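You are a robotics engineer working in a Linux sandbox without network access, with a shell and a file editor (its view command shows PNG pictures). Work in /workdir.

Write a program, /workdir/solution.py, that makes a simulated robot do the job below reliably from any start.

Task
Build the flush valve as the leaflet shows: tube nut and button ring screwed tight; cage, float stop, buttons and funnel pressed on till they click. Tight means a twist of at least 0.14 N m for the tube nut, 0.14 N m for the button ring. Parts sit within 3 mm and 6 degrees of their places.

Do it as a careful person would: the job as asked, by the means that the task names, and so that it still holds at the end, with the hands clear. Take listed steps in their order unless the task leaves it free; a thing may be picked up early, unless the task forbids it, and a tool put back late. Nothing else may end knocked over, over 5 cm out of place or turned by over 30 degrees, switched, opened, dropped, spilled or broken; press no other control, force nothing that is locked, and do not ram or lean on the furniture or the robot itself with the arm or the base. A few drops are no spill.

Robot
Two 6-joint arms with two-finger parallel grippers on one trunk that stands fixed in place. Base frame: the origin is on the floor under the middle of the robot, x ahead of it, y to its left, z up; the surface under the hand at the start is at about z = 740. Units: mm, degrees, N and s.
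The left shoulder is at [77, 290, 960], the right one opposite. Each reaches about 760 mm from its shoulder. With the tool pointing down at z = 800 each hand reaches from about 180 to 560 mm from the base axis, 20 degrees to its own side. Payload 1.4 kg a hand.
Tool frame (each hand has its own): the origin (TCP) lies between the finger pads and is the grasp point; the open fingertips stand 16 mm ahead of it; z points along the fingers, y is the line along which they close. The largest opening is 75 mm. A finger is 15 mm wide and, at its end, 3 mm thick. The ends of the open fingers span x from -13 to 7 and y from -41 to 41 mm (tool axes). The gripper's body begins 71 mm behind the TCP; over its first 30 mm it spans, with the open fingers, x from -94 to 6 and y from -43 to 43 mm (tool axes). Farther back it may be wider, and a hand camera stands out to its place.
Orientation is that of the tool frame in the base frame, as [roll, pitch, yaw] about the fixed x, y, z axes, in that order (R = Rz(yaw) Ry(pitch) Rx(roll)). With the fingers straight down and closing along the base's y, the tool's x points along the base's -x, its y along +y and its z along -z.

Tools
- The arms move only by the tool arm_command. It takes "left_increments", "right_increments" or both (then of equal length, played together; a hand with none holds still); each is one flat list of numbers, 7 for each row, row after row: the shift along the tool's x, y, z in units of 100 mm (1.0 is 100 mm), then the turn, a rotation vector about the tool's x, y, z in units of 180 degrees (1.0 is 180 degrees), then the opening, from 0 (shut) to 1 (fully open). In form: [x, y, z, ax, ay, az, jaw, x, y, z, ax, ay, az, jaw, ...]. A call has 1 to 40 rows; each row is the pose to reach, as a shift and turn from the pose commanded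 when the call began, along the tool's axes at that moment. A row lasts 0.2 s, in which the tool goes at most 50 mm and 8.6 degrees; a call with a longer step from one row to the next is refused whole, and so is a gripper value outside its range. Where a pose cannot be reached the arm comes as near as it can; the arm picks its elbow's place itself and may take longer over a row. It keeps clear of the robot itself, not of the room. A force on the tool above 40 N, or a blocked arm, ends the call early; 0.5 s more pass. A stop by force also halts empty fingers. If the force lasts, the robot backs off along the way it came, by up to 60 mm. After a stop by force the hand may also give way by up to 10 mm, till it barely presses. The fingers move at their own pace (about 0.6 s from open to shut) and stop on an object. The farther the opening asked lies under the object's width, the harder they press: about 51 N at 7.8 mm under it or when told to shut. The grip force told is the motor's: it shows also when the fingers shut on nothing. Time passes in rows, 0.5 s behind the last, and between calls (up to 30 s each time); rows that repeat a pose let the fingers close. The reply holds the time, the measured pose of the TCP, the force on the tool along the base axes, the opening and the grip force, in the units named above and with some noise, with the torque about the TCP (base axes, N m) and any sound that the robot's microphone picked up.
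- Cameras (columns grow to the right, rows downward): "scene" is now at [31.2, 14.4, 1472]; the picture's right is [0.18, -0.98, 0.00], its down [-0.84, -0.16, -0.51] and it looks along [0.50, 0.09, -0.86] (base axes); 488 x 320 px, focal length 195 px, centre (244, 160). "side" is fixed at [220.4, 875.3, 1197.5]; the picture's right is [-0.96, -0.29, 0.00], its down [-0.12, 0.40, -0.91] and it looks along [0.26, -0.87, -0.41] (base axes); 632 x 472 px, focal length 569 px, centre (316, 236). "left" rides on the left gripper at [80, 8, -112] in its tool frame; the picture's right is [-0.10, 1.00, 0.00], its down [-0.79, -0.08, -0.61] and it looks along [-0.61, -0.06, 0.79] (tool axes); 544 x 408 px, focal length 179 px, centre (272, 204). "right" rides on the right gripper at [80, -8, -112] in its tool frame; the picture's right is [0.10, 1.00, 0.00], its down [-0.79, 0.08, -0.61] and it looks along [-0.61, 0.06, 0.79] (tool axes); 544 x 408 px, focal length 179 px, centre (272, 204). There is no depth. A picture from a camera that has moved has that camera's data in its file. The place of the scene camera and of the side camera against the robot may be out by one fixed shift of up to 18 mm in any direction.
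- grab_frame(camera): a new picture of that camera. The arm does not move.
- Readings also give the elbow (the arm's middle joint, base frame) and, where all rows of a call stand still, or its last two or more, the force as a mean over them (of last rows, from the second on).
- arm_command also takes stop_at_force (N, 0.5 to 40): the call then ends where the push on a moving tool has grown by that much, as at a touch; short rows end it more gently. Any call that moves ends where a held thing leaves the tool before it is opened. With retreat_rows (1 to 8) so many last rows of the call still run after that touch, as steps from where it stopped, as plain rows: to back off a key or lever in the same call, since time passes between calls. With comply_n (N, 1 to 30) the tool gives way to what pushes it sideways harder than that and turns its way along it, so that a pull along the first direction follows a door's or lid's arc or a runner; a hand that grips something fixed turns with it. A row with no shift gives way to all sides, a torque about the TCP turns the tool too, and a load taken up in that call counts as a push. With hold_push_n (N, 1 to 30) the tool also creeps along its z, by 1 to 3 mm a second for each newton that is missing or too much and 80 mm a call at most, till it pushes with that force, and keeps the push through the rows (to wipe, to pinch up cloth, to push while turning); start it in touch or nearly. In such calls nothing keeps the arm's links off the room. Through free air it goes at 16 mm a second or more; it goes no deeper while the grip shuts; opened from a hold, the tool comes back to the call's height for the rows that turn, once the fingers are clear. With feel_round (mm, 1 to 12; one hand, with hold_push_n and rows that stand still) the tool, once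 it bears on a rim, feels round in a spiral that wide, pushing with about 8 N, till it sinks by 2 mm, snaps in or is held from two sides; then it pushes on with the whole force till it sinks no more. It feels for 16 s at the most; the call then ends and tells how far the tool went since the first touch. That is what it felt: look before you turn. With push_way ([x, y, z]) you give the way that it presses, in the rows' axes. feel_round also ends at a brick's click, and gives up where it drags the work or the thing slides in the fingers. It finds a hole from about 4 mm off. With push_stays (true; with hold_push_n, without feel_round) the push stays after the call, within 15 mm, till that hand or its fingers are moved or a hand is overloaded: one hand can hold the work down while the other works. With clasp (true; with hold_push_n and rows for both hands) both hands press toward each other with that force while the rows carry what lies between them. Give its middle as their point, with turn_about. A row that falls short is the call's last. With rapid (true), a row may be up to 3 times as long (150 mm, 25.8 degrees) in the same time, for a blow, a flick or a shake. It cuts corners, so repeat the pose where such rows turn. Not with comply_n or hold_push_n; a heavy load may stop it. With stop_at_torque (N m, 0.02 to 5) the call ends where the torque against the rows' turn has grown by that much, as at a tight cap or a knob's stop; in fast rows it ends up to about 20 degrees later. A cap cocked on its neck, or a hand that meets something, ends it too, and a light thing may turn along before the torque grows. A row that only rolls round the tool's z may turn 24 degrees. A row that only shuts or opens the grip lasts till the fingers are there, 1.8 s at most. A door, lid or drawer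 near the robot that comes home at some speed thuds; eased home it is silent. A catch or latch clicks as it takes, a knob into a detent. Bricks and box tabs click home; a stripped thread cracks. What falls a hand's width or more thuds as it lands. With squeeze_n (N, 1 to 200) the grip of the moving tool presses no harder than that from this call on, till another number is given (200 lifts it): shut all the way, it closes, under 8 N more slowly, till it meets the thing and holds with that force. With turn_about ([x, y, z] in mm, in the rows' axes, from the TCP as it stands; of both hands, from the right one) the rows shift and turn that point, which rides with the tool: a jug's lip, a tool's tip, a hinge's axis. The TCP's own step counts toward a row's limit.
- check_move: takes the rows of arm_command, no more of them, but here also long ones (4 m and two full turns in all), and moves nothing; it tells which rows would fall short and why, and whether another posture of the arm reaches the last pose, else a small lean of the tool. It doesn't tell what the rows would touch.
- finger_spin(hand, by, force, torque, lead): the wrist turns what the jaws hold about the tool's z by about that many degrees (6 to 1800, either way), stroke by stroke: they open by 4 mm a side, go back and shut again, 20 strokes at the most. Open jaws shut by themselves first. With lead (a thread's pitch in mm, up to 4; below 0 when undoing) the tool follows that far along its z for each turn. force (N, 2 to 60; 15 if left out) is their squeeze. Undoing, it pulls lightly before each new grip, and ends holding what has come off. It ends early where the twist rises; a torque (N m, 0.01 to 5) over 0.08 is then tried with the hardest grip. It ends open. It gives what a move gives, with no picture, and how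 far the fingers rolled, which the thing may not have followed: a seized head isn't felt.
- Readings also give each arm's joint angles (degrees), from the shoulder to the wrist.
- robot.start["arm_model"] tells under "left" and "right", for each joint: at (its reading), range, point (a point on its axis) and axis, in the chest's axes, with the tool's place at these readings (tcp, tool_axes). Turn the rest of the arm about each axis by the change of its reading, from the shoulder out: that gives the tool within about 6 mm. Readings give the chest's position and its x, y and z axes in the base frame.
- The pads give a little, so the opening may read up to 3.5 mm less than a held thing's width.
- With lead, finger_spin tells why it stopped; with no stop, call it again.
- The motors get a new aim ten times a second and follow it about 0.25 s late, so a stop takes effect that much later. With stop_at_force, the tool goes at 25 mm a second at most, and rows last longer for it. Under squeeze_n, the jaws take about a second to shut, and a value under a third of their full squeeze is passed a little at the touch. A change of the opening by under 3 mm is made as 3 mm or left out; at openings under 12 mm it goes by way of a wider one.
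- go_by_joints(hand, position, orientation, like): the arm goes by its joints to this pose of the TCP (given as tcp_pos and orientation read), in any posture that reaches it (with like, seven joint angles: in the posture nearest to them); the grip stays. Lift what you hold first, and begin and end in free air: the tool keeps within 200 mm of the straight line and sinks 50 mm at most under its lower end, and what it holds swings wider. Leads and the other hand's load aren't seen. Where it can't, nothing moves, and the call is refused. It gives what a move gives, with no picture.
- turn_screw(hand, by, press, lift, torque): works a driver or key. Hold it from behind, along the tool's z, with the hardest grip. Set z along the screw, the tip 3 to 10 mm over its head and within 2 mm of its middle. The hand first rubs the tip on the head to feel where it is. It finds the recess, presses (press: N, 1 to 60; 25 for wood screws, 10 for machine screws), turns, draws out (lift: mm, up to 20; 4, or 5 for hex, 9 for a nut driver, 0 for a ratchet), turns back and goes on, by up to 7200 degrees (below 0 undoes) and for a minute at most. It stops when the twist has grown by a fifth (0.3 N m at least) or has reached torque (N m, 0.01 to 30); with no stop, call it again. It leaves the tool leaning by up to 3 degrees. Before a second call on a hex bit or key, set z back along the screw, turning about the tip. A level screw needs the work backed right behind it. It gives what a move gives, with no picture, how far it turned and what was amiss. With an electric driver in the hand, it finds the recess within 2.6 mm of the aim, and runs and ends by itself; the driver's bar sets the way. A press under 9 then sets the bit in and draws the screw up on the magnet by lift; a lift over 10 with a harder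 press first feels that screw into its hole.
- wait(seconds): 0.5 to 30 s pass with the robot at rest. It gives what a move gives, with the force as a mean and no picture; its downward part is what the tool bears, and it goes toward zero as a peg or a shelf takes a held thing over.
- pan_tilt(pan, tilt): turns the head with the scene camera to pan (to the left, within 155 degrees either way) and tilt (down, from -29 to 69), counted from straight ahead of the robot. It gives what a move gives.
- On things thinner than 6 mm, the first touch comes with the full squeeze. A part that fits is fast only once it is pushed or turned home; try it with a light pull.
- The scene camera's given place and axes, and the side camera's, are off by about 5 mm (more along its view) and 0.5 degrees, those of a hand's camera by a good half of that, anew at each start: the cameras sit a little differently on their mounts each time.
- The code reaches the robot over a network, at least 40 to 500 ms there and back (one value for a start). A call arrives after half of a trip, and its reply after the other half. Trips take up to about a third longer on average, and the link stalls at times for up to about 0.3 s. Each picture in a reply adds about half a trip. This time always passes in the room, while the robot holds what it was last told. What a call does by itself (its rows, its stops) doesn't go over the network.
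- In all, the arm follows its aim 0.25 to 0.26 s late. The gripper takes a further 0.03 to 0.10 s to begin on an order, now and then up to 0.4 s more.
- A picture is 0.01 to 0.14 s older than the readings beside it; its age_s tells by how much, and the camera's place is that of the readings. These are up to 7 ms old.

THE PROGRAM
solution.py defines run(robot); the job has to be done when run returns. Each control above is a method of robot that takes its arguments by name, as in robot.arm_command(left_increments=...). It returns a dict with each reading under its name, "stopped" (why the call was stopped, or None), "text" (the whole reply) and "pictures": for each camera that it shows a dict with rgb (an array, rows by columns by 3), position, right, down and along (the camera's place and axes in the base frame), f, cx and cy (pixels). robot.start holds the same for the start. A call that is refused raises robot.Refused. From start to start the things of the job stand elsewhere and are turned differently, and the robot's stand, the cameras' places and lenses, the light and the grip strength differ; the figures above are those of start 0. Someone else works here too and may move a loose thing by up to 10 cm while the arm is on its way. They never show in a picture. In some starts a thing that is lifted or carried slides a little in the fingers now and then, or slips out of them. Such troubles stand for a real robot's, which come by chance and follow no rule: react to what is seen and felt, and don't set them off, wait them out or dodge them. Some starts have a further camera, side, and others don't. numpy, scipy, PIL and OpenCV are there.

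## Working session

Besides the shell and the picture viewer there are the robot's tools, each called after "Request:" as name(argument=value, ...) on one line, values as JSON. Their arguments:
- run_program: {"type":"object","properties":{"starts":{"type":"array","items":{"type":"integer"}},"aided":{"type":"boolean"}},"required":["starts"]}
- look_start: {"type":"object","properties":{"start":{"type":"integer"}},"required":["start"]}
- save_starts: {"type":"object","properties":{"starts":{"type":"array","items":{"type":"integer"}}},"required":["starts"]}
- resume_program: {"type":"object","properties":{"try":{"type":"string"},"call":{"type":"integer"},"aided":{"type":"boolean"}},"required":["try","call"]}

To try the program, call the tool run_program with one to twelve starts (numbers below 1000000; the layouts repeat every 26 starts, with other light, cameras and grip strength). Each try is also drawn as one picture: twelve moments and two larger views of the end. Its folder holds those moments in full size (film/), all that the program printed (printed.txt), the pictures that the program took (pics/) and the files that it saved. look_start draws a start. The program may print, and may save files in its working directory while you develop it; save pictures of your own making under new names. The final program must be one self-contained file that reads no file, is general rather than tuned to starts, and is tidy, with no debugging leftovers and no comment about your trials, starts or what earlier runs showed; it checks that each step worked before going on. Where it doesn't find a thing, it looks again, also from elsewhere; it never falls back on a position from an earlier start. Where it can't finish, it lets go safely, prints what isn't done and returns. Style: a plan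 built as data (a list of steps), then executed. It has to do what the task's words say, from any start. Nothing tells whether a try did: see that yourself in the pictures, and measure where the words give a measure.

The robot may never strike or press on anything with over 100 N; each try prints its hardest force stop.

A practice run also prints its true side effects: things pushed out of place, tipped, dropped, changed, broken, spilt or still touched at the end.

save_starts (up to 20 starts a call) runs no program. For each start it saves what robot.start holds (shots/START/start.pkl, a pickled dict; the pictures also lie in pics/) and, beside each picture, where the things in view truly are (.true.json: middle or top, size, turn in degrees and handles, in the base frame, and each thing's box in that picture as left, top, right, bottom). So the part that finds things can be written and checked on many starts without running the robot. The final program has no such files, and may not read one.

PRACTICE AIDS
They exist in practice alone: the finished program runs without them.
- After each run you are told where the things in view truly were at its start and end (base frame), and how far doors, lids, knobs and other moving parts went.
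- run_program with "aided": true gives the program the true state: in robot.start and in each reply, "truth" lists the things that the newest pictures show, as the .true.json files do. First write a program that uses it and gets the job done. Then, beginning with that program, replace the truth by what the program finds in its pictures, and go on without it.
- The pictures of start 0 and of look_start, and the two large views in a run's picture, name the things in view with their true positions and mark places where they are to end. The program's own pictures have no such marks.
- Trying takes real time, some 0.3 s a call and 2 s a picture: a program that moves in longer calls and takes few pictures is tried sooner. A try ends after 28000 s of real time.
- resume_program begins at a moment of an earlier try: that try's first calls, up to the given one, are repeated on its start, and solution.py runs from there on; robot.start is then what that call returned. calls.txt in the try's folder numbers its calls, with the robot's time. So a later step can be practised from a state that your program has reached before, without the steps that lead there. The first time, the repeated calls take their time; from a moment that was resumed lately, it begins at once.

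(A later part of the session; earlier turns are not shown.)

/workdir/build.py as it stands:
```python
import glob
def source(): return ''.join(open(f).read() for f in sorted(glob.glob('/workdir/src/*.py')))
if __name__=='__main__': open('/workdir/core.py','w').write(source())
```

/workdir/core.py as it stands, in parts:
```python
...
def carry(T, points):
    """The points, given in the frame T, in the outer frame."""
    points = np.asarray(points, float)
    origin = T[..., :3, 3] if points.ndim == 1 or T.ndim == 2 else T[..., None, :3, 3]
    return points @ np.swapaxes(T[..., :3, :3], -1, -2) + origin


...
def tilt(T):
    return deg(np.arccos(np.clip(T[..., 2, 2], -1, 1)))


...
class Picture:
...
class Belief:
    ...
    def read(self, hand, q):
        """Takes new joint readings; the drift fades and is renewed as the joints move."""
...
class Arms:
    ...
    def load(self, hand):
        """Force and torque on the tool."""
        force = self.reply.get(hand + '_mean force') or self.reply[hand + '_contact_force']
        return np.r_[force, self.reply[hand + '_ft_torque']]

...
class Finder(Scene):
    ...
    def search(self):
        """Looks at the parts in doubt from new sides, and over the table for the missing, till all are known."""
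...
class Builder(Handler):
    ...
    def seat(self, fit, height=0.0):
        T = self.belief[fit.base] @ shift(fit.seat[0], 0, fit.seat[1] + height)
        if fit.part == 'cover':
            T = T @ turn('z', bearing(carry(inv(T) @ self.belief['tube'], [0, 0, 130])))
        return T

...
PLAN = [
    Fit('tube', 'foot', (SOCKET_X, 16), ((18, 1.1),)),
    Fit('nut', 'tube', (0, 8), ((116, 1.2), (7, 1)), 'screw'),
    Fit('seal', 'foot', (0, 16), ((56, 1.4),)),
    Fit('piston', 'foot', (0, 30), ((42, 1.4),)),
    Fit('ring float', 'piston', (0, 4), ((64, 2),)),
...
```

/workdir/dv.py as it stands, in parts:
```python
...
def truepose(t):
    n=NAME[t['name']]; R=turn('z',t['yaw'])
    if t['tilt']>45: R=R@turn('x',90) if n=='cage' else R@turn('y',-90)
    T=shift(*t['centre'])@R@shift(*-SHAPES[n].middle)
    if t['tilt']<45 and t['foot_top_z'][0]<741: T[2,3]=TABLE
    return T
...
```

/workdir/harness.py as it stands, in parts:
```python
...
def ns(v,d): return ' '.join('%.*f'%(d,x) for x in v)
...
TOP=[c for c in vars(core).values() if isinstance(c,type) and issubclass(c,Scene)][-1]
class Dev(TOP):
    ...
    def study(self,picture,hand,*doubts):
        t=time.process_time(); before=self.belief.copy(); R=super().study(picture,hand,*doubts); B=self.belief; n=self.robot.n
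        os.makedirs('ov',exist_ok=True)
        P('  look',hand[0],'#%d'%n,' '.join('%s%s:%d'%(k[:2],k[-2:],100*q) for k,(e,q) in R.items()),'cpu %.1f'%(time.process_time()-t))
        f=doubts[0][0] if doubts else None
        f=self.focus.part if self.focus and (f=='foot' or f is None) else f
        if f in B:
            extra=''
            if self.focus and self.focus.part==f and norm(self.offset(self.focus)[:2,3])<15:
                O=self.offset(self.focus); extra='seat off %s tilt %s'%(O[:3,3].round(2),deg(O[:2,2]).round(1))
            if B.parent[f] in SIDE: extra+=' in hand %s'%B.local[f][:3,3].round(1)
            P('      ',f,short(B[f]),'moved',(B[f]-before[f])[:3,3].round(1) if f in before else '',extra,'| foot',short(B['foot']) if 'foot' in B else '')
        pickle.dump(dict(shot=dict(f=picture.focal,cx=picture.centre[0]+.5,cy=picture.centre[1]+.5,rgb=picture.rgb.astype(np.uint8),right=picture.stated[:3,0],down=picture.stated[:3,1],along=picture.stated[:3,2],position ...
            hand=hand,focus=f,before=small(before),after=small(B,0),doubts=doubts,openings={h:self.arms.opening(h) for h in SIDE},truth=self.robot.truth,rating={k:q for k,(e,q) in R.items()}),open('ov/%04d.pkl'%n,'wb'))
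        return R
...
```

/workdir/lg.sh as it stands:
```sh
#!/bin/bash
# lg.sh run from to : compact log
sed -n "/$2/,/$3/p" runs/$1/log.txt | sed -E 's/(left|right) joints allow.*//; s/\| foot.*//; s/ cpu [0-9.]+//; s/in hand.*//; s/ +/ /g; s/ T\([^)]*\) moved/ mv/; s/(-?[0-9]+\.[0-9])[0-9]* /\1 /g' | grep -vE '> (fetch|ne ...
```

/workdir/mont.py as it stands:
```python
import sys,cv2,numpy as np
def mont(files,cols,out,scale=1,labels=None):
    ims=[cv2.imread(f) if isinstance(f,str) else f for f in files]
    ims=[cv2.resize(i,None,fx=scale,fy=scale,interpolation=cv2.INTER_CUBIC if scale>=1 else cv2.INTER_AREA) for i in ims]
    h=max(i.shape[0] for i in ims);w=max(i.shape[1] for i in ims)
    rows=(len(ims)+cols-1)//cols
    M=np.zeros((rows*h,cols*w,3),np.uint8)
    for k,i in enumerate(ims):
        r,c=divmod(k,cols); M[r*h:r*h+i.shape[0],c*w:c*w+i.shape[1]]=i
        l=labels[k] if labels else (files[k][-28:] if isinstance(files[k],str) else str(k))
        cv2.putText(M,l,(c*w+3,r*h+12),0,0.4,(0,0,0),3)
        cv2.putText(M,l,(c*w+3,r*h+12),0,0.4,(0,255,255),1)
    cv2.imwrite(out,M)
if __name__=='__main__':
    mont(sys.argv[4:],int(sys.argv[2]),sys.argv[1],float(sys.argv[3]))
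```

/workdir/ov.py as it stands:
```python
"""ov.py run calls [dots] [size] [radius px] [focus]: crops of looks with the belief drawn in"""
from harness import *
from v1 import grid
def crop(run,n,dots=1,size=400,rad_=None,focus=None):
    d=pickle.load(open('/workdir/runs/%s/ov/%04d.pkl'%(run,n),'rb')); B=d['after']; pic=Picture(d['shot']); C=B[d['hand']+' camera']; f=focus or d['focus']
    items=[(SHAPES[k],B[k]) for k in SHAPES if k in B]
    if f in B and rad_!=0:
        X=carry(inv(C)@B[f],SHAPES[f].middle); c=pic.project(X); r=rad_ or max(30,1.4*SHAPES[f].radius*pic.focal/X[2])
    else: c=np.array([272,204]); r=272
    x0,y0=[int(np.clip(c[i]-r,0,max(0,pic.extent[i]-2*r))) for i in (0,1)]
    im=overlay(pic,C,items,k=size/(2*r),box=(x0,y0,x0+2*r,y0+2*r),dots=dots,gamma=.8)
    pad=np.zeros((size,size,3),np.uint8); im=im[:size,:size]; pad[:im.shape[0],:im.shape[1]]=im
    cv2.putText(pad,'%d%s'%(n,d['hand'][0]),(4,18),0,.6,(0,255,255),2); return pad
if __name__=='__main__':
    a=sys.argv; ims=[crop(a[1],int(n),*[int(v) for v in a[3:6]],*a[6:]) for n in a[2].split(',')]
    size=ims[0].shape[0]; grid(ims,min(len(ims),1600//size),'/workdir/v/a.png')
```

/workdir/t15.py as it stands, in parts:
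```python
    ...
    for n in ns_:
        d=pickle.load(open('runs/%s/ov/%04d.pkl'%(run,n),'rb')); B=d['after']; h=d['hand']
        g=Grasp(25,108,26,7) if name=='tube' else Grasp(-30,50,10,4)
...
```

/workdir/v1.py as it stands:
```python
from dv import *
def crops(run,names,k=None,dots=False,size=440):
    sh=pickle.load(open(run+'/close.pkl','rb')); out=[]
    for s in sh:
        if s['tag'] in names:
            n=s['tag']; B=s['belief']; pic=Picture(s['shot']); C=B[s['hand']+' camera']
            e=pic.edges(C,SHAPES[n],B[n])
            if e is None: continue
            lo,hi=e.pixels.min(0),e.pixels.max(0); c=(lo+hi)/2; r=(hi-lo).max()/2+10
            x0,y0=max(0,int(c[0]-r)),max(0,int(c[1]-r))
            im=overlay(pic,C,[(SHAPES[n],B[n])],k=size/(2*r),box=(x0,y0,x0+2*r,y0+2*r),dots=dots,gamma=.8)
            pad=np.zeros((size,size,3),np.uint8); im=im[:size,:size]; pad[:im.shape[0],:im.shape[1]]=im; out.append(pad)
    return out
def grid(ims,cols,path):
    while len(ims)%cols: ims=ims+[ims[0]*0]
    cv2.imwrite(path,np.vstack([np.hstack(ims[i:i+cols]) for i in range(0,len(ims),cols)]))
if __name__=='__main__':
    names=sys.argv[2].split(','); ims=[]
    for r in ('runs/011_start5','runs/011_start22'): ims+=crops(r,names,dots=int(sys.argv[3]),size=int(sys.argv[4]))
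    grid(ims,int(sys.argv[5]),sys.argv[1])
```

```bash
cd /workdir && sed -n '/^FINGER_LINE/,$p' src/b_solid.py; ./lg.sh 022_start11 '> bring_on right tube' '== checkpoint tube' 150 | grep -v '^ *[0-9.]* [<>] \(free_hands\|search\|attempt\)' | sed -E 's/ M -?[0-9.]+ -?[0-9.]+ -?[0-9.]+//; s/(look . #[0-9]+).* (tube:[0-9]+).*::/\1 \2/' | tail -42
```

```text
 142.9 > park right
 145.2 #112 arm r rows 3 324.7 109.2 952.4 F -7 -11 -4 jaw 34.0 0 
 149.6 #113 arm r rows 19 196.0 -448.2 995.6 F 2 -1 1 jaw 34.0 0 
 153.1 #114 arm l rows 13 326.1 105.5 936.6 F -0 -1 1 jaw 34.3 0 
 153.1 look l #116 tube:84 tube mv [ 0.1 0.1 -7.1] seat off [0.1 0.0 6.43] tilt [-0.4 0.3] 
 155.5 #117 arm l rows 6 326.2 105.6 879.9 F 1 -1 1 jaw 34.3 0 
 155.5 look l #119 tube:68 tube mv [ 0.1 -0.1 -2.1] seat off [0.0 0.0 4.36] tilt [-0.3 0.3] 
 156.9 #120 arm l rows 2 326.3 106.4 877.0 F 1 -0 0 jaw 34.3 0 
 156.9 look l #122 tube:69 tube mv [ 0. -0.1 -0.8] seat off [0.0 0.0 3.56] tilt [-0.2 0.3] 
 158.5 #123 arm l rows 1 {'squeeze_n': 35} 326.2 105.6 877.2 F 0 0 1 jaw 25.1 32 
 158.5 < regrip left
 158.5 > lower left tube
 159.8 #124 arm l rows 4 {'stop_at_force': 7} 326.5 106.5 877.2 F 0 -0 1 jaw 25.1 33 stopped in row 4 (left hand): the force on the tool
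 159.8 > leave left tube ()
 161.1 #125 arm l rows 3 326.5 106.5 877.1 F -0 -0 0 jaw 25.1 33 
 162.1 #126 arm l rows 1 {'squeeze_n': 200} 326.6 106.6 877.0 F -2 0 -0 jaw 34.0 0 
 163.5 #127 arm l rows 4 327.2 106.1 900.7 F 0 -0 -1 jaw 34.0 0 
 163.5 look l #129 tube:75 tube mv [-0.2 -0.3 0.3] seat off [-0.0 0.3 3.94] tilt [-0.3 0.3] 
 163.5 PRINT Trouble: the tube sits too high
 163.5 > park left
 165.1 #130 arm l rows 3 326.7 106.7 930.5 F -0 -0 -1 jaw 34.0 0 
 168.2 #131 arm l rows 12 199.7 453.2 1000.3 F 1 -0 0 jaw 34.0 0 
 168.2 > park right
 168.2 > mount tube
 168.2 > regrip tube
 168.2 > seize right tube G(h108 l-10) 165.0 35 4
 174.4 #132 arm r rows 27 322.8 112.7 924.6 F -1 -3 -1 jaw 34.0 0 
 174.4 look r #134 tube:80 tube mv [ 0.6 0.3 -2.2] seat off [0.0 0.
 177.1 #135 arm r rows 6 323.7 116.3 875.8 F 1 0 0 jaw 34.0 0 
 177.1 look r #137 tube:62 tube mv [ 0.2 0. -0.6] seat off [0.0 0.0 1.16] tilt [-0.
 178.8 #138 arm r rows 2 323.3 114.6 873.3 F 0 2 1 jaw 34.0 0 
 178.8 look r #140 tube:57 tube mv [ 0.2 0.1 -0.3] seat off [ 0.0 -0.0 0.9 ] tilt [
 180.9 #141 arm r rows 1 {'squeeze_n': 35} 323.1 113.8 870.7 F 1 3 0 jaw 25.1 32 
 180.9 < regrip right
 180.9 > lower right tube
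 182.0 #142 arm r rows 3 {'stop_at_force': 7} 323.6 113.8 870.4 F 2 4 1 jaw 25.1 32 stopped in row 2 (right hand): the force on the t
 182.0 > leave right tube ()
 183.2 #143 arm r rows 3 323.6 113.7 870.4 F 1 3 1 jaw 25.1 32 
 184.2 #144 arm r rows 1 {'squeeze_n': 200} 323.6 114.1 870.0 F 1 2 1 jaw 34.0 0 
 185.6 #145 arm r rows 4 323.7 113.7 893.7 F 0 0 -1 jaw 34.0 0 
 185.6 look r #147 tube:62 tube mv [ 0.3 -0. -1.6] seat off [ 0.1 -0
 185.6 == checkpoint tube call 147
```

```bash
cd /workdir && grep -n "FINGER" src/b_solid.py | head -3; sed -n '/^FINGER/,$p' src/b_solid.py; ./lg.sh 022_start11 '> bring_on right tube' 'PRINT' 250 | sed -E 's/ M -?[0-9.]+ -?[0-9.]+ -?[0-9.]+//; s/(look . #[0-9]+).* (tube:[0-9]+).*::/\1 \2/' | cut -c1-140 | tail -22
```

```text
190:FINGER = (((7.3, 16, 2.4), (-2, 16, 2.4), (-13, 6, 4.3), (-30, -12.8, 7.8), (7, -12.8, 7.8)),
221:    return (Solid(*finger_blocks(opening, FINGER[0])),
222:            Solid(*finger_blocks(opening, FINGER[1]), box((-92, 8), (-half, half), (-60, -45)),
FINGER = (((7.3, 16, 2.4), (-2, 16, 2.4), (-13, 6, 4.3), (-30, -12.8, 7.8), (7, -12.8, 7.8)),
          ((7, -12.8, 7.8), (-30, -12.8, 7.8), (-66, -47, 22), (7, -47, 22)))


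class Fingers:
    """The outline of both fingers as the hand's own camera sees it; it tells how the camera sits on its mount."""
    LINE = np.array([(-43.95, 1.98, -30), (-15.04, 0.07, 2.39), (-0.78, 0.08, 16), (7.42, 1.77, 16), (6.56, 7.8, -12.79),
                     (7.05, 15.79, -33)])

    def __init__(self, opening):
        rows = [np.r_[a + (b - a) * (k + 0.5) / count + [0, opening / 2, 0], unit(b - a), outward, norm(b - a) / count]
                for a, b, count, outward in zip(self.LINE, self.LINE[1:], (14, 5, 2, 8, 12),
                                                ((0, -1, 0), (0, -1, 0), (1, 0, 1), (0, 1, 0), (0, 1, 0)))
                for k in range(count)]
        self.rows = np.vstack([rows, rows * np.r_[np.tile([1, -1, 1], 3), 1]])

    def edges(self, eye):
        return self.rows[:, :3], self.rows[:, 3:6], self.rows[:, 6:9], self.rows[:, 9], self.rows[:, 9] > 0

    def hides(self, P, eye):
        return np.zeros(len(P), bool)


def finger_blocks(opening, corners):
    return [Block([(x, s * (opening / 2 + y), z) for x, z, thick in corners for y in (0, thick)]) for s in (-1, 1)]


@lru_cache(maxsize=None)
def gripper(hand, opening):
    """The fingertips, the rest of the gripper, and the camera on its stalk."""
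    y, half = 8 * SIDE[hand], opening / 2 + 23
    return (Solid(*finger_blocks(opening, FINGER[0])),
            Solid(*finger_blocks(opening, FINGER[1]), box((-92, 8), (-half, half), (-60, -45)),
                  box((-94, 8), (-46, 46), (-86, -58)), sleeve(30, 0, -190, -86, -44),
                  box((-140, -44), (-30, 30), (-205, -135))),
            Solid(box((-20, 75), (-10, 10), (-128, -112)), box((70, 99), (y - 13, y + 13), (-135, -105))))


ARM_LINKS = ((1, Solid(box((-42, 42), (-42, 42), (-40, 305)))),
             (2, Solid(Block([(x, y, z + h) for x, z in ((0, 60), (275, 60)) for y in (-38, 38) for h in (-38, 36)]))),
             (3, Solid(box((-34, 34), (-38, 38), (-75, 32)))))
TRUNK = Solid(box((-300, 165), (-390, 390), (700, 895)), box((-80, 40), (-50, 50), (895, 1500)),
              *(box((5, 115), (y - 55, y + 55), (895, 1000)) for y in (-300, 300)))
FAR, ARM_MARGIN = 30.0, 18.0


def clearance(solid, poses, obstacles, margin=0):
    """For each pose, the gap between the solid and the obstacles (pairs of solid and pose) less a margin, up to FAR."""
    groups, centres, radii = solid.clusters
    gaps, centres = np.full(len(poses), FAR + margin), carry(poses, centres)
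    for obstacle, T in obstacles:
        k, g = np.nonzero(norm(centres - carry(T, obstacle.middle), axis=2) - radii < obstacle.radius + FAR + margin)
        if len(k):
            near = obstacle.distance(carry(inv(T), centres[k, g])) - radii[g] < gaps[k]
            k, g, M = k[near], g[near], inv(T) @ poses
            for i in range(0, len(k), 2000):
                a, b = k[i:i + 2000], g[i:i + 2000]
                np.minimum.at(gaps, a, obstacle.distance(carry(M[a], groups[b])).min(1))
    return gaps - margin


def headroom(solid, poses):
    """How far the solid's lowest point is above the table."""
    lowest = poses[..., 2, 3] + (poses[..., 2, :3] @ solid.extremes.T).min(-1)
    return lowest - TABLE
 123.9 > bring_on right tube
 127.9 #92 arm r rows 12 327.0 109.5 907.0 F -1 -3 -1 jaw 25.1 33 
 127.9 > watch right tube (T(326,109,872;yaw -124 tilt 165),T(326,109,905;yaw -124 tilt 165))
 131.9 #93 arm l rows 11 250.3 209.3 781.2 F -1 1 2 jaw 18.2 0 
 131.9 < watch (left)
 131.9 look r #94 tube:77 tube mv [ 1.3 -0.9 -0.5] seat off [-1.3 0.3 33.07] tilt [ 0.2 -0. ] 
 131.9 look l #96 tube:98 tube mv [ 0.1 -0.1 0.6] seat off [-1.5 0.0 33.62] tilt [0.1 0. ] 
 134.2 #97 arm r rows 4 327.6 111.3 892.6 F 1 1 0 jaw 25.1 33 
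 134.2 look r #98 tube:78 tube mv [-0. 0.1 0. ] seat off [-0.4 -0.1 19.16] tilt [0.2 0. ] 
 134.2 look l #100 tube:96 tube mv [ 0. 0.1 -0. ] seat off [-0.3 -0.3 19.15] tilt [ 0.3 -0. ] 
 137.1 #101 arm r rows 7 326.7 110.9 883.1 F 2 3 0 jaw 25.1 33 
 137.1 look r #102 tube:77 tube mv [-0.5 -1.5 -0.7] seat off [-1.8 1.1 9.05] tilt [ 0.8 -0.4] 
 137.1 look l #104 tube:100 tube mv [ 0.8 1.3 -0. ] seat off [-0.5 0.3 8.99] tilt [ 0.2 -0.1] 
 137.1 > lower right tube
 139.0 #105 arm r rows 5 {'stop_at_force': 7} 327.0 110.9 881.9 F -2 -1 -1 jaw 25.1 32 stopped in row 2 (right hand): the force on the tool 
 139.0 > leave right tube (left)
 140.2 #106 arm r rows 3 326.3 110.9 880.0 F 3 4 0 jaw 25.1 32 
 141.5 #107 arm r rows 1 {'squeeze_n': 200} 326.5 111.7 879.9 F 2 3 0 jaw 34.0 0 
 142.9 #108 arm r rows 4 326.0 110.9 905.7 F -2 -3 -1 jaw 34.0 0 
 142.9 look r #109 tube:73 tube mv [-0.8 -0.2 -3.3] seat off [-0.1 0.2 4.38] tilt [-1.3 0.7] 
 142.9 look l #111 tube:89 tube mv [-0. 0.3 9.2] seat off [ 0.0 0.0 13.54] tilt [-0.6 0.3] 
 142.9 PRINT Trouble: the tube sits too high
```

```bash
cd /workdir && ./lg.sh 022_start25 '> mount nut' '> screw' 250 | sed -E 's/ M -?[0-9.]+ -?[0-9.]+ -?[0-9.]+//; s/(look . #[0-9]+).* (nuut:[0-9]+).*::/\1 \2/' | cut -c1-130 | grep -vE 'park|free_h|search' | awk '!/look/ || $4!=p {print} {p=$4}' | sed -n '18,92p'
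```

```text
 266.5 #169 arm l rows 5 425.2 -9.0 762.0 F -0 0 2 jaw 41.1 35 
 268.0 #170 arm l rows 3 426.4 -10.3 762.1 F 1 -1 0 jaw 41.1 35 
 269.2 #171 arm l rows 1 {'squeeze_n': 200} 426.3 -10.2 762.0 F -1 1 0 jaw 50.0 0 
 270.9 #172 arm l rows 4 424.8 -9.2 794.4 F 1 0 -2 jaw 50.0 0 
 270.9 look l #173 nuut:75 nut mv [ 0.5 -1.6 0. ] 
 270.9 < next_move (right,G(h9.5 l-30),120.00,None,True)
 270.9 > pick right nut G(h9.5 l-30) 120.00
 270.9 > seize right nut G(h9.5 l-30) 120.0 35
 276.5 #174 arm l rows 17 204.1 452.7 1001.4 F 2 -1 -1 jaw 50.0 0 
 281.8 #175 arm r rows 22 411.1 13.7 784.6 F -1 -2 1 jaw 54.0 0 
 281.8 look r #177 nuut:0 nut mv [ 0. -0.1 -0. ] 
 281.8 look r #178 nuut:0 nut mv [ 0. -0. -0.] 
 281.8 PRINT Trouble: the nut is not where it was
 285.9 #179 arm r rows 3 412.9 11.6 826.3 F 2 3 -3 jaw 54.0 0 
 291.5 #180 arm r rows 22 427.5 165.5 840.2 F 2 2 0 jaw 54.0 0 
 291.5 look r #182 nuut:0 nut mv [-0. -0. 0.] 
 291.5 unsure nut:0.0X
 299.5 #183 arm r rows 27 421.2 -653.6 832.6 F 0 0 1 jaw 54.0 0 
 299.5 look r #184 
 299.5 unsure nut:0.0X
 303.5 #185 arm r rows 11 370.2 -619.0 827.7 F -0 -0 1 jaw 54.0 0 
 303.5 look r #186 bung:83
 303.5 unsure nut:0.0X
 305.7 #187 arm r rows 2 369.6 -617.4 839.4 F -0 -1 -1 jaw 54.0 0 
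 308.2 #188 arm r rows 8 291.2 -564.7 847.4 F 2 -1 -1 jaw 54.0 0 
 308.2 look r #189 bung:79
 308.2 unsure nut:0.0X
 311.7 #190 arm r rows 8 394.6 -374.3 847.4 F 1 -0 -1 jaw 54.0 0 
 311.7 look r #191 coer:70 bung:69 fuel:63
 311.7 nut mv [-0.1 -0.5 -0. ] 
 311.7 unsure nut:0.4
 315.3 #192 arm r rows 8 457.0 -143.1 847.1 F -2 -1 -0 jaw 54.0 0 
 315.3 look r #193 nuut:0 nut mv [ 0.1 -0.1 -0. ] 
 315.3 unsure nut:1.2
 319.2 #194 arm r rows 6 549.7 -228.5 834.0 F -2 -0 0 jaw 54.0 0 
 319.2 look r #195 nuut:68 nut mv [-0. -0. 0.] 
 319.2 unsure 
 319.2 > mount nut
 319.2 < next_move (right,G(h9.5 l-30),-30.00,None,True)
 319.2 > pick right nut G(h9.5 l-30) -30.00
 319.2 > seize right nut G(h9.5 l-30) -30.0 35
 324.7 #196 arm r rows 13 400.2 -83.2 788.0 F 0 0 0 jaw 54.0 0 
 324.7 look r #197 nuut:84 nut mv [ 0.1 -0.1 0.1] 
 326.8 #198 arm r rows 3 397.0 -80.4 777.7 F 1 -1 1 jaw 54.0 0 
 328.5 #199 arm r rows 4 397.9 -81.5 758.5 F -0 0 1 jaw 54.0 0 
 328.5 look r #200 nuut:65 nut mv [ 0. -0.1 0. ] 
 331.2 #201 arm r rows 1 {'squeeze_n': 35} 397.1 -80.8 758.0 F 0 -0 2 jaw 41.1 34 
 332.8 #202 arm r rows 4 395.8 -82.0 783.5 F 0 -1 -1 jaw 41.1 34 
 332.8 look r #203 nuut:71 nut mv [-1.1 0.5 0. ] 
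 332.8 > bring_on right nut
 336.9 #204 arm r rows 11 325.7 -110.1 932.0 F -1 -1 1 jaw 41.1 34 
 336.9 > watch right nut (T(326,-114,780;yaw 110 tilt 150),T(325,-114,921;yaw 110 tilt 150))
 343.3 #205 arm l rows 25 221.9 -50.4 864.6 F 1 0 2 jaw 50.0 0 
 343.3 < watch (left)
 343.3 look r #206 nuut:54 nut mv [1.2 0.7 1. ] seat off [ -0.6 0.0 143.75] tilt [-1. -0.9] 
 343.3 look l #208 nuut:68 nut mv [-0.1 0.1 -1.5] seat off [ -1.1 -0.5 142.26] tilt [1.2 0.1] 
 347.7 #209 arm r rows 5 325.3 -111.8 908.9 F 0 -0 0 jaw 41.1 34 
 347.7 look r #210 nuut:59 nut mv [0.2 0.1 0.3] seat off [ 1.7 0.1 119.26] tilt [-0. 0.3] 
 347.7 look l #212 nuut:63 nut mv [-0.1 -0.1 -0.1] seat off [ 1.9 -0.0 119.11] tilt [-0.1 0.3] 
 351.2 #213 arm r rows 2 325.3 -110.7 908.3 F -1 -0 0 jaw 41.1 34 
 351.2 look r #215 nuut:55 nut mv [ 0.1 -0.2 -0.1] seat off [ 1.3 0.4 118.58] tilt [-0.1 0.3] 
 351.2 look l #217 nuut:68 nut mv [-0.1 0. -0.1] seat off [ 1.4 0.3 118.51] tilt [-0.1 0.2] 
 355.2 #218 arm r rows 2 326.5 -108.4 909.9 F -2 0 0 jaw 41.1 34 
 355.2 look r #219 nuut:52 nut mv [0.2 0.1 0.2] seat off [ -1.4 1.1 119.74] tilt [ 0.1 -0.5] 
 355.2 look l #221 nuut:64 nut mv [-0. 0. -0.] seat off [ -1.4 1.1 119.72] tilt [ 0.1 -0.6] 
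 360.0 #222 arm r rows 8 325.7 -107.3 906.5 F -0 -0 4 jaw 41.1 34 
 360.0 look r #223 nuut:52 nut mv [-0.9 0.5 0.8] seat off [ -2.2 -0.1 116.81] tilt [ 1.5 -0.1] 
 360.0 look l #225 nuut:64 nut mv [-0.1 0.2 -0.1] seat off [ -2.4 -0.0 116.74] tilt [ 1.8 -0.1] 
 363.5 #226 arm r rows 2 324.0 -109.1 908.5 F -2 0 0 jaw 41.1 34 
 363.5 look r #228 nuut:56 nut mv [ 1.3 -0.3 -0.3] seat off [ 0.6 0.6 119.27] tilt [-0.1 0. ] 
 363.5 look l #230 nuut:72 nut mv [ 0. -0.1 -0.3] seat off [ 0.7 0.5 119.04] tilt [-0.3 -0.2] 
 367.6 #231 arm r rows 2 324.5 -108.0 909.2 F 1 -1 -2 jaw 41.1 34 
 367.6 look r #232 nuut:49 nut mv [ 0. 0. -0.] seat off [ 0.1 0.2 119.12] tilt [-0. -0.2] 
 367.6 look l #234 nuut:64 nut mv [-0. -0. -0.] seat off [ 0.1 0.1 119.09] tilt [-0. -0.2] 
 372.4 #235 arm r rows 8 326.6 -105.5 906.1 F 1 -1 5 jaw 41.1 34 
```

```bash
cd /workdir && cat > tr.py <<'E'
"""tr.py run from to part base: true offset vs believed"""
from harness import *
run,a,b,part=sys.argv[1:5]; fit=[f for f in PLAN if f.part==part][0]
for f in sorted(glob.glob('runs/%s/ov/*.pkl'%run)):
    n=int(f[-8:-4])
    if not int(a)<=n<=int(b): continue
    d=pickle.load(open(f,'rb')); B=d['after']; t=d['truth']
    if part in t and fit.base in t:
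        P_,Q=truepose(t[part]),truepose(t[fit.base])
        def off(P_,Q):
            x=carry(Q,[fit.seat[0],0,fit.seat[1]]); ax=Q[:3,2]; dd=P_[:3,3]-x; h=dd@ax
            return ns(dd-h*ax,1)+' h %.1f'%h
        print(n,d['hand'][0],'true',off(P_,Q),'tilts',t[part]['tilt'],t[fit.base]['tilt'],'| believed',off(B[part],B[fit.base]),'tilts %.1f %.1f'%(tilt(B[part]),tilt(B[fit.base])))
E
python3 -c "
import pickle
from harness import *
d=pickle.load(open('runs/022_start25/ov/0234.pkl','rb')); print(d['truth']['nut'],d['truth']['tube'])"; grep -n -A8 "def truepose" dv.py; python3 tr.py 022_start25 206 330 nut | grep ' l '
```

```text
{'name': 'tube nut', 'centre': [324.0, -107.0, 890.0], 'size': [41.0, 41.0, 15.0], 'yaw': 141.0, 'tilt': 2, 'foot_top_z': [882.0, 899.0]} {'name': 'overflow tube', 'centre': [324.0, -109.0, 823.0], 'size': [26.0, 26.0, 134.0], 'yaw': -99.0, 'tilt': 0, 'foot_top_z': [756.0, 890.0]}
12:def truepose(t):
13-    n=NAME[t['name']]; R=turn('z',t['yaw'])
14-    if t['tilt']>45: R=R@turn('x',90) if n=='cage' else R@turn('y',-90)
15-    T=shift(*t['centre'])@R@shift(*-SHAPES[n].middle)
16-    if t['tilt']<45 and t['foot_top_z'][0]<741: T[2,3]=TABLE
17-    return T
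18-def overlay(pic,C,items,k=3,box=None,flip=True,gamma=1,dots=True):
19-    h,w=pic.rgb.shape[:2]; x0,y0,x1,y1=[int(v) for v in (box if box is not None else (0,0,w,h))]; x0,y0=max(0,x0),max(0,y0)
20-    im=cv2.resize((255*(pic.rgb[y0:y1,x0:x1,::-1]/255)**gamma).astype(np.uint8),None,fx=k,fy=k,interpolation=cv2.INTER_CUBIC).copy()
208 l true -1.0 3.0 0.0 h 141.5 tilts 0 0 | believed -0.3 1.2 -0.0 h 142.3 tilts 1.1 0.2
212 l true -1.0 0.0 0.0 h 118.5 tilts 1 0 | believed -0.3 -1.9 0.0 h 119.1 tilts 0.5 0.3
217 l true 0.0 0.0 0.0 h 118.5 tilts 1 0 | believed 0.1 -1.5 0.0 h 118.5 tilts 0.5 0.4
221 l true 1.0 3.0 0.0 h 119.5 tilts 1 0 | believed 1.3 1.2 -0.0 h 119.7 tilts 0.8 0.4
225 l true 0.0 3.0 0.0 h 116.5 tilts 1 1 | believed 0.4 2.4 -0.0 h 116.7 tilts 1.0 1.0
230 l true 0.0 1.0 0.0 h 118.5 tilts 2 0 | believed 0.5 -0.8 0.0 h 119.0 tilts 1.5 1.0
234 l true 0.0 2.0 0.0 h 118.5 tilts 2 0 | believed 0.1 -0.2 0.0 h 119.1 tilts 1.2 1.1
238 l true 1.0 3.0 0.0 h 116.5 tilts 1 1 | believed 0.5 2.5 -0.1 h 116.5 tilts 0.7 1.1
242 l true 0.0 2.0 0.0 h 118.5 tilts 2 0 | believed 0.2 -0.8 0.0 h 118.5 tilts 1.2 1.2
246 l true 1.0 3.0 0.0 h 118.5 tilts 2 0 | believed 0.8 0.3 -0.0 h 119.2 tilts 1.3 1.2
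250 l true 1.0 3.0 0.0 h 119.5 tilts 2 0 | believed 1.2 0.3 -0.0 h 120.0 tilts 1.3 1.3
254 l true 1.0 4.0 0.0 h 116.5 tilts 1 1 | believed 0.2 2.9 -0.1 h 116.5 tilts 0.1 1.4
258 l true 0.0 3.0 0.0 h 116.5 tilts 2 0 | believed -0.7 0.6 -0.0 h 116.7 tilts 1.2 1.5
262 l true 2.0 3.0 0.0 h 119.5 tilts 3 0 | believed 1.5 0.0 -0.0 h 119.8 tilts 2.0 1.5
266 l true -1.0 3.0 0.0 h 120.5 tilts 3 0 | believed -0.7 -0.5 0.0 h 120.4 tilts 1.5 1.5
270 l true -1.0 4.0 0.0 h 116.5 tilts 2 1 | believed -0.8 3.1 -0.1 h 116.3 tilts 1.0 1.2
274 l true 0.0 3.0 0.0 h 119.5 tilts 2 0 | believed -0.8 0.2 0.0 h 119.4 tilts 1.0 1.3
279 l true 2.0 2.0 0.0 h 119.5 tilts 2 0 | believed 1.0 -0.2 -0.0 h 120.1 tilts 1.4 1.3
283 l true 1.0 2.0 0.0 h 119.5 tilts 2 0 | believed 0.2 -0.1 0.0 h 119.5 tilts 1.6 1.3
287 l true 1.0 4.0 0.0 h 116.5 tilts 1 1 | believed 0.3 2.6 -0.1 h 116.6 tilts 0.3 1.3
292 l true 0.0 2.0 0.0 h 117.5 tilts 2 0 | believed -0.3 0.4 -0.0 h 117.8 tilts 1.0 1.2
296 l true 1.0 2.0 0.0 h 116.5 tilts 2 1 | believed 0.9 2.0 -0.0 h 115.8 tilts 0.7 0.8
322 l true 1.0 1.0 0.0 h 140.5 tilts 1 0 | believed 1.1 0.2 -0.0 h 140.8 tilts 1.4 0.5
326 l true -3.0 1.0 0.0 h 118.5 tilts 1 0 | believed -2.8 0.2 0.0 h 119.2 tilts 0.9 0.5
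330 l true -1.0 1.0 0.0 h 117.5 tilts 1 0 | believed -0.7 -0.2 0.0 h 118.3 tilts 0.6 0.5
```

```bash
cd /workdir && python3 ov.py 022_start25 206,208,232,234 1 400 70 nut && cp v/a.png v/b.png && python3 ov.py 022_start25 206,208,232,234 0 400 70 nut && python3 -c "
import cv2,numpy as np
cv2.imwrite('v/a.png',np.vstack([cv2.imread('v/b.png'),cv2.imread('v/a.png')]))"
```

```text
(no output)
```

View /workdir/v/a.png

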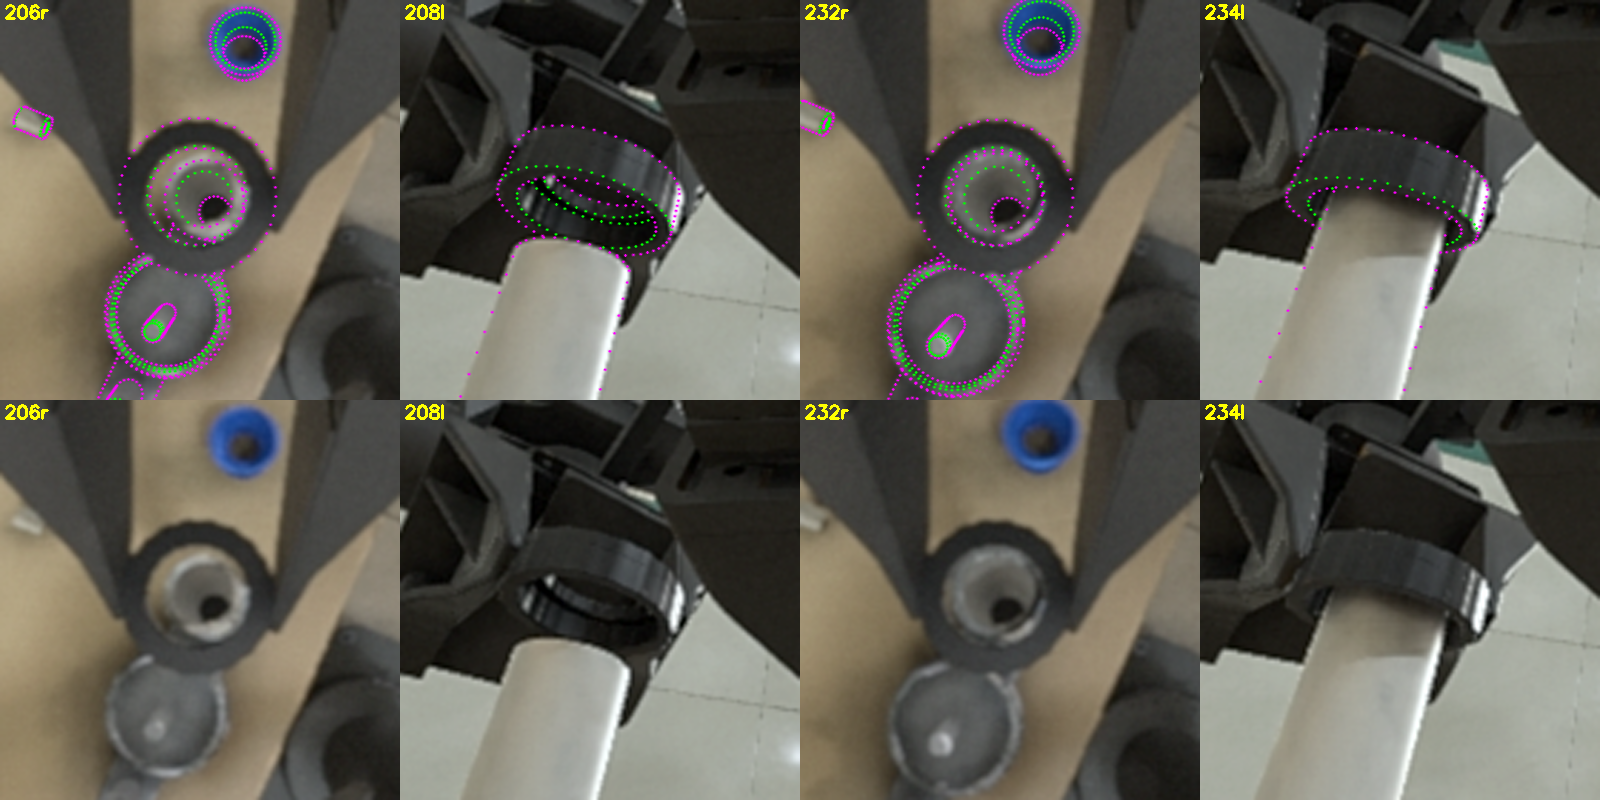

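```bash
cd /workdir && python3 ov.py 022_start25 232,277 1 800 32 nut
```

```text
(no output)
```

View /workdir/v/a.png

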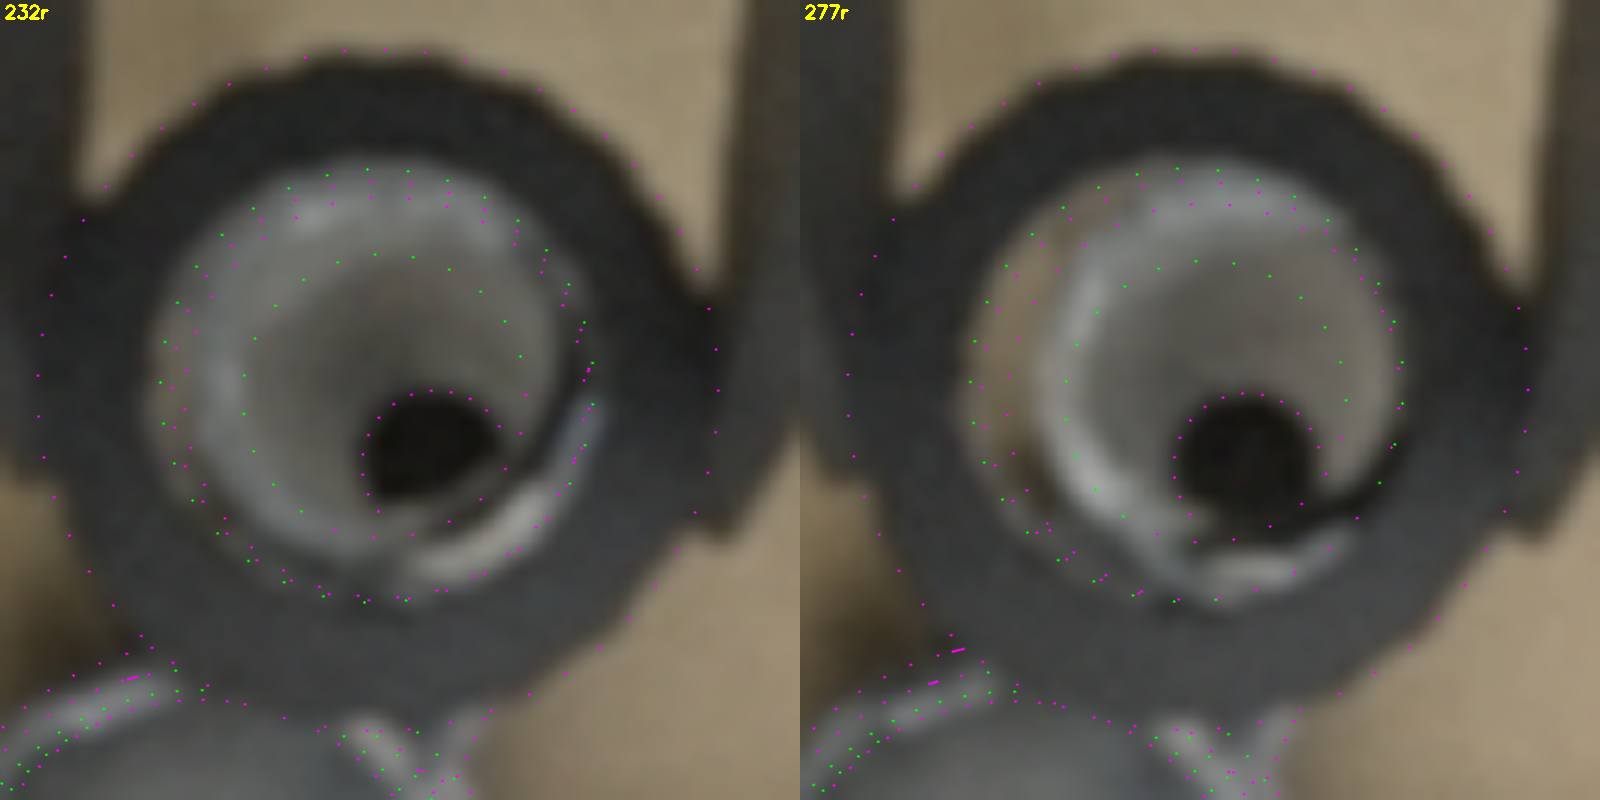

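```bash
cd /workdir && python3 tr.py 022_start25 204 212 nut; python3 ov.py 022_start25 206,208 1 800 36 nut
```

```text
206 r true -1.0 3.0 0.0 h 141.5 tilts 0 0 | believed 0.1 0.7 -0.0 h 143.8 tilts 1.5 0.2
208 l true -1.0 3.0 0.0 h 141.5 tilts 0 0 | believed -0.3 1.2 -0.0 h 142.3 tilts 1.1 0.2
210 r true -1.0 0.0 0.0 h 118.5 tilts 1 0 | believed -0.2 -1.8 0.0 h 119.3 tilts 0.4 0.3
212 l true -1.0 0.0 0.0 h 118.5 tilts 1 0 | believed -0.3 -1.9 0.0 h 119.1 tilts 0.5 0.3
```

View /workdir/v/a.png

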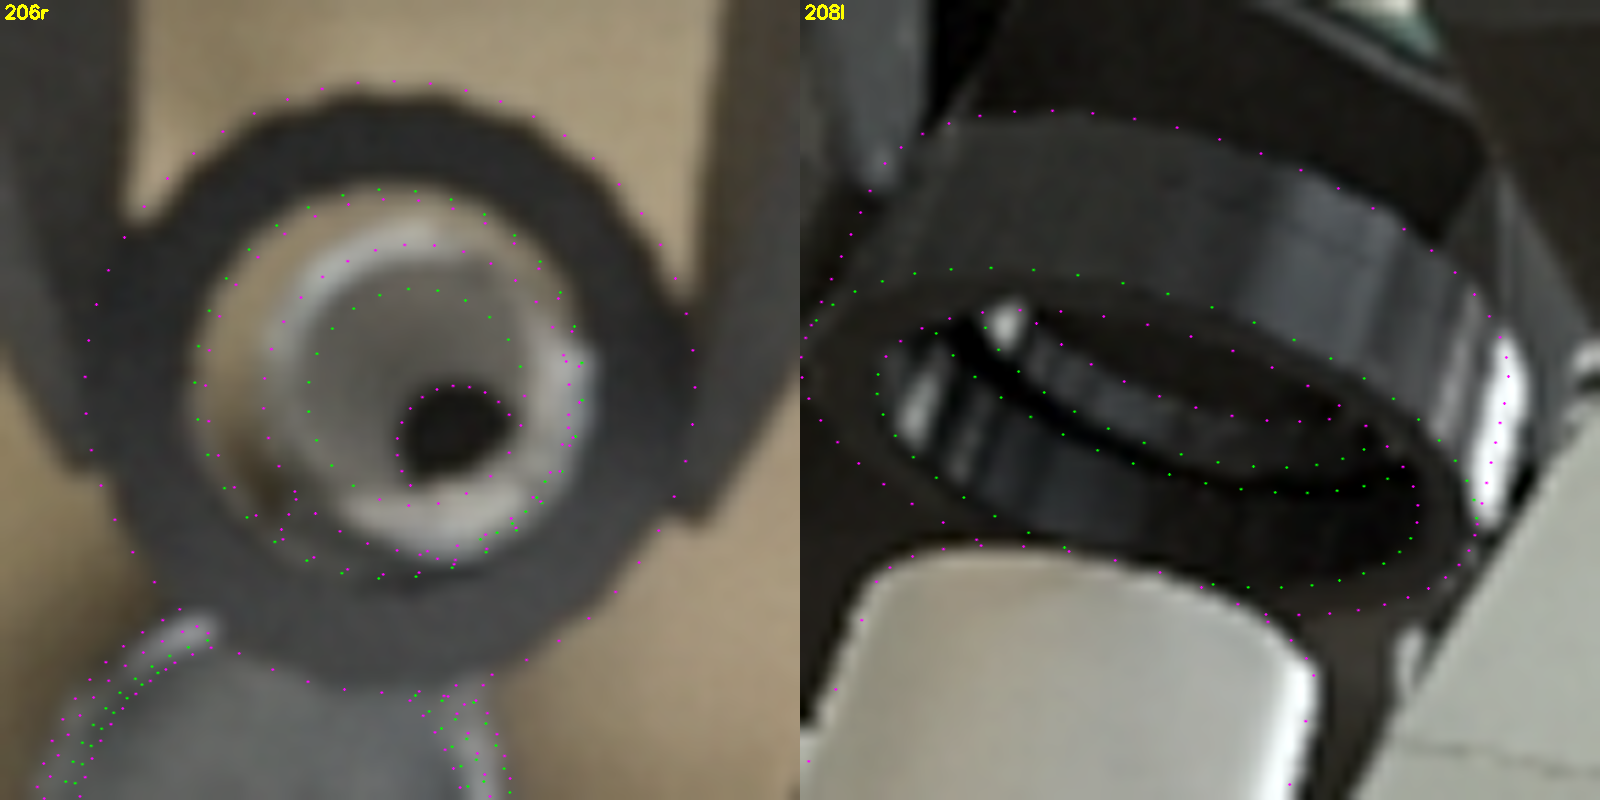

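```bash
cd /workdir
cat > rp.py <<'E'
"""replay the first looks of every bring_on and compare with the truth"""
from harness import *
import re
class FA:
    def __init__(s,B): s.B=B; s.o={}
    def opening(s,h): return s.o[h]
    def joints(s,h): return s.B.joints[h]
def off(fit,P_,Q):
    x=carry(Q,[fit.seat[0],0,fit.seat[1]]); ax=Q[:3,2]; dd=P_[:3,3]-x; h=dd@ax
    return np.r_[(dd-h*ax)[:2],h]
def cases(run):
    L=open('runs/%s/log.txt'%run).read().split('\n'); out=[]
    for i,l in enumerate(L):
        m=re.search(r'> bring_on (\w+) (.*)',l)
        if m:
            ns_=[]
            for l2 in L[i+1:]:
                k=re.search(r'look . #(\d+)',l2)
                if k: ns_.append(int(k.group(1)))
                if len(ns_)>=4 or '< bring_on' in l2 or 'PRINT' in l2: break
            out.append((m.group(1),m.group(2).strip(),ns_))
    return out
def replay(run,hand,part,ns_):
    fit=[f for f in PLAN if f.part==part][0]; S=TOP.__new__(TOP); res=[]
    for k,n in enumerate(ns_):
        d=pickle.load(open('runs/%s/ov/%04d.pkl'%(run,n),'rb'))
        if k==0: S.belief=d['before']; S.arms=FA(S.belief); yaw=0
        for h in SIDE: S.belief.read(h,d['before'].joints[h])
        S.arms.o=d['openings']; R=S.study(Picture(d['shot']),d['hand'],*d['doubts']); B=S.belief; t=d['truth']
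        if part in t and fit.base in t and t[part]['centre'][2]>800-30*(part in('seal',)):
            e=off(fit,B[part],B[fit.base])-off(fit,truepose(t[part]),truepose(t[fit.base])); res.append(e)
    return res,R
if __name__=='__main__':
  allE=[]
  for run in sys.argv[1:]:
    line=''
    for hand,part,ns_ in cases(run):
        if len(ns_)<3: continue
        res,R=replay(run,hand,part,ns_)
        if len(res)>1:
            e=np.mean(res[-3:],0); allE.append(e); line+='%s:%s(%d) '%(part[:2]+part[-2:],ns(e,1).replace(' ',','),100*R.get(part,(0,0))[1])
    print(run,line)
  allE=np.array(allE); print('rms',np.sqrt((allE**2).mean(0)).round(2),'worst',np.sort(norm(allE[:,:2],axis=1))[-4:].round(1))
E
time python3 rp.py 022_start{7,25,11,24}
```

```text
022_start7 tube:0.3,-0.6,0.0(51) nuut:-0.0,-0.6,0.3(60) seal:0.8,-0.0,-1.3(78) pion:0.7,0.9,0.4(74) riat:0.5,-1.3,-1.6(80) cage:0.5,0.4,-0.5(38) siat:0.9,-0.3,-0.2(85) flop:-0.3,0.1,0.2(92) coer:0.0,0.1,-0.0(46) bung:-0.2,-0.6,0.7(67) 
022_start25 tube:0.1,-0.5,-0.7(74) nuut:0.7,-1.8,0.7(62) nuut:0.2,-0.9,0.5(66) seal:0.2,-0.7,-0.2(87) pion:-0.0,0.1,0.5(65) riat:-0.6,0.9,-1.4(81) cage:1.1,-0.1,-0.3(0) siat:0.4,-0.8,-0.3(77) flop:-0.1,-1.1,0.9(81) coer:0.6,0.4,0.2(75) bung:0.1,0.5,0.4(68) 
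022_start11 tube:-0.5,-0.0,0.1(96) nuut:0.2,0.7,0.4(45) 
022_start24 tube:-0.1,-0.3,-0.3(95) nuut:0.5,-0.1,0.4(67) seal:-14.6,12.9,-107.5(82) 
rms [ 2.9   2.62 21.09] worst [ 1.1  1.4  2.  19.5]
real	0m41.963s
user	0m41.489s
sys	0m0.351s
```

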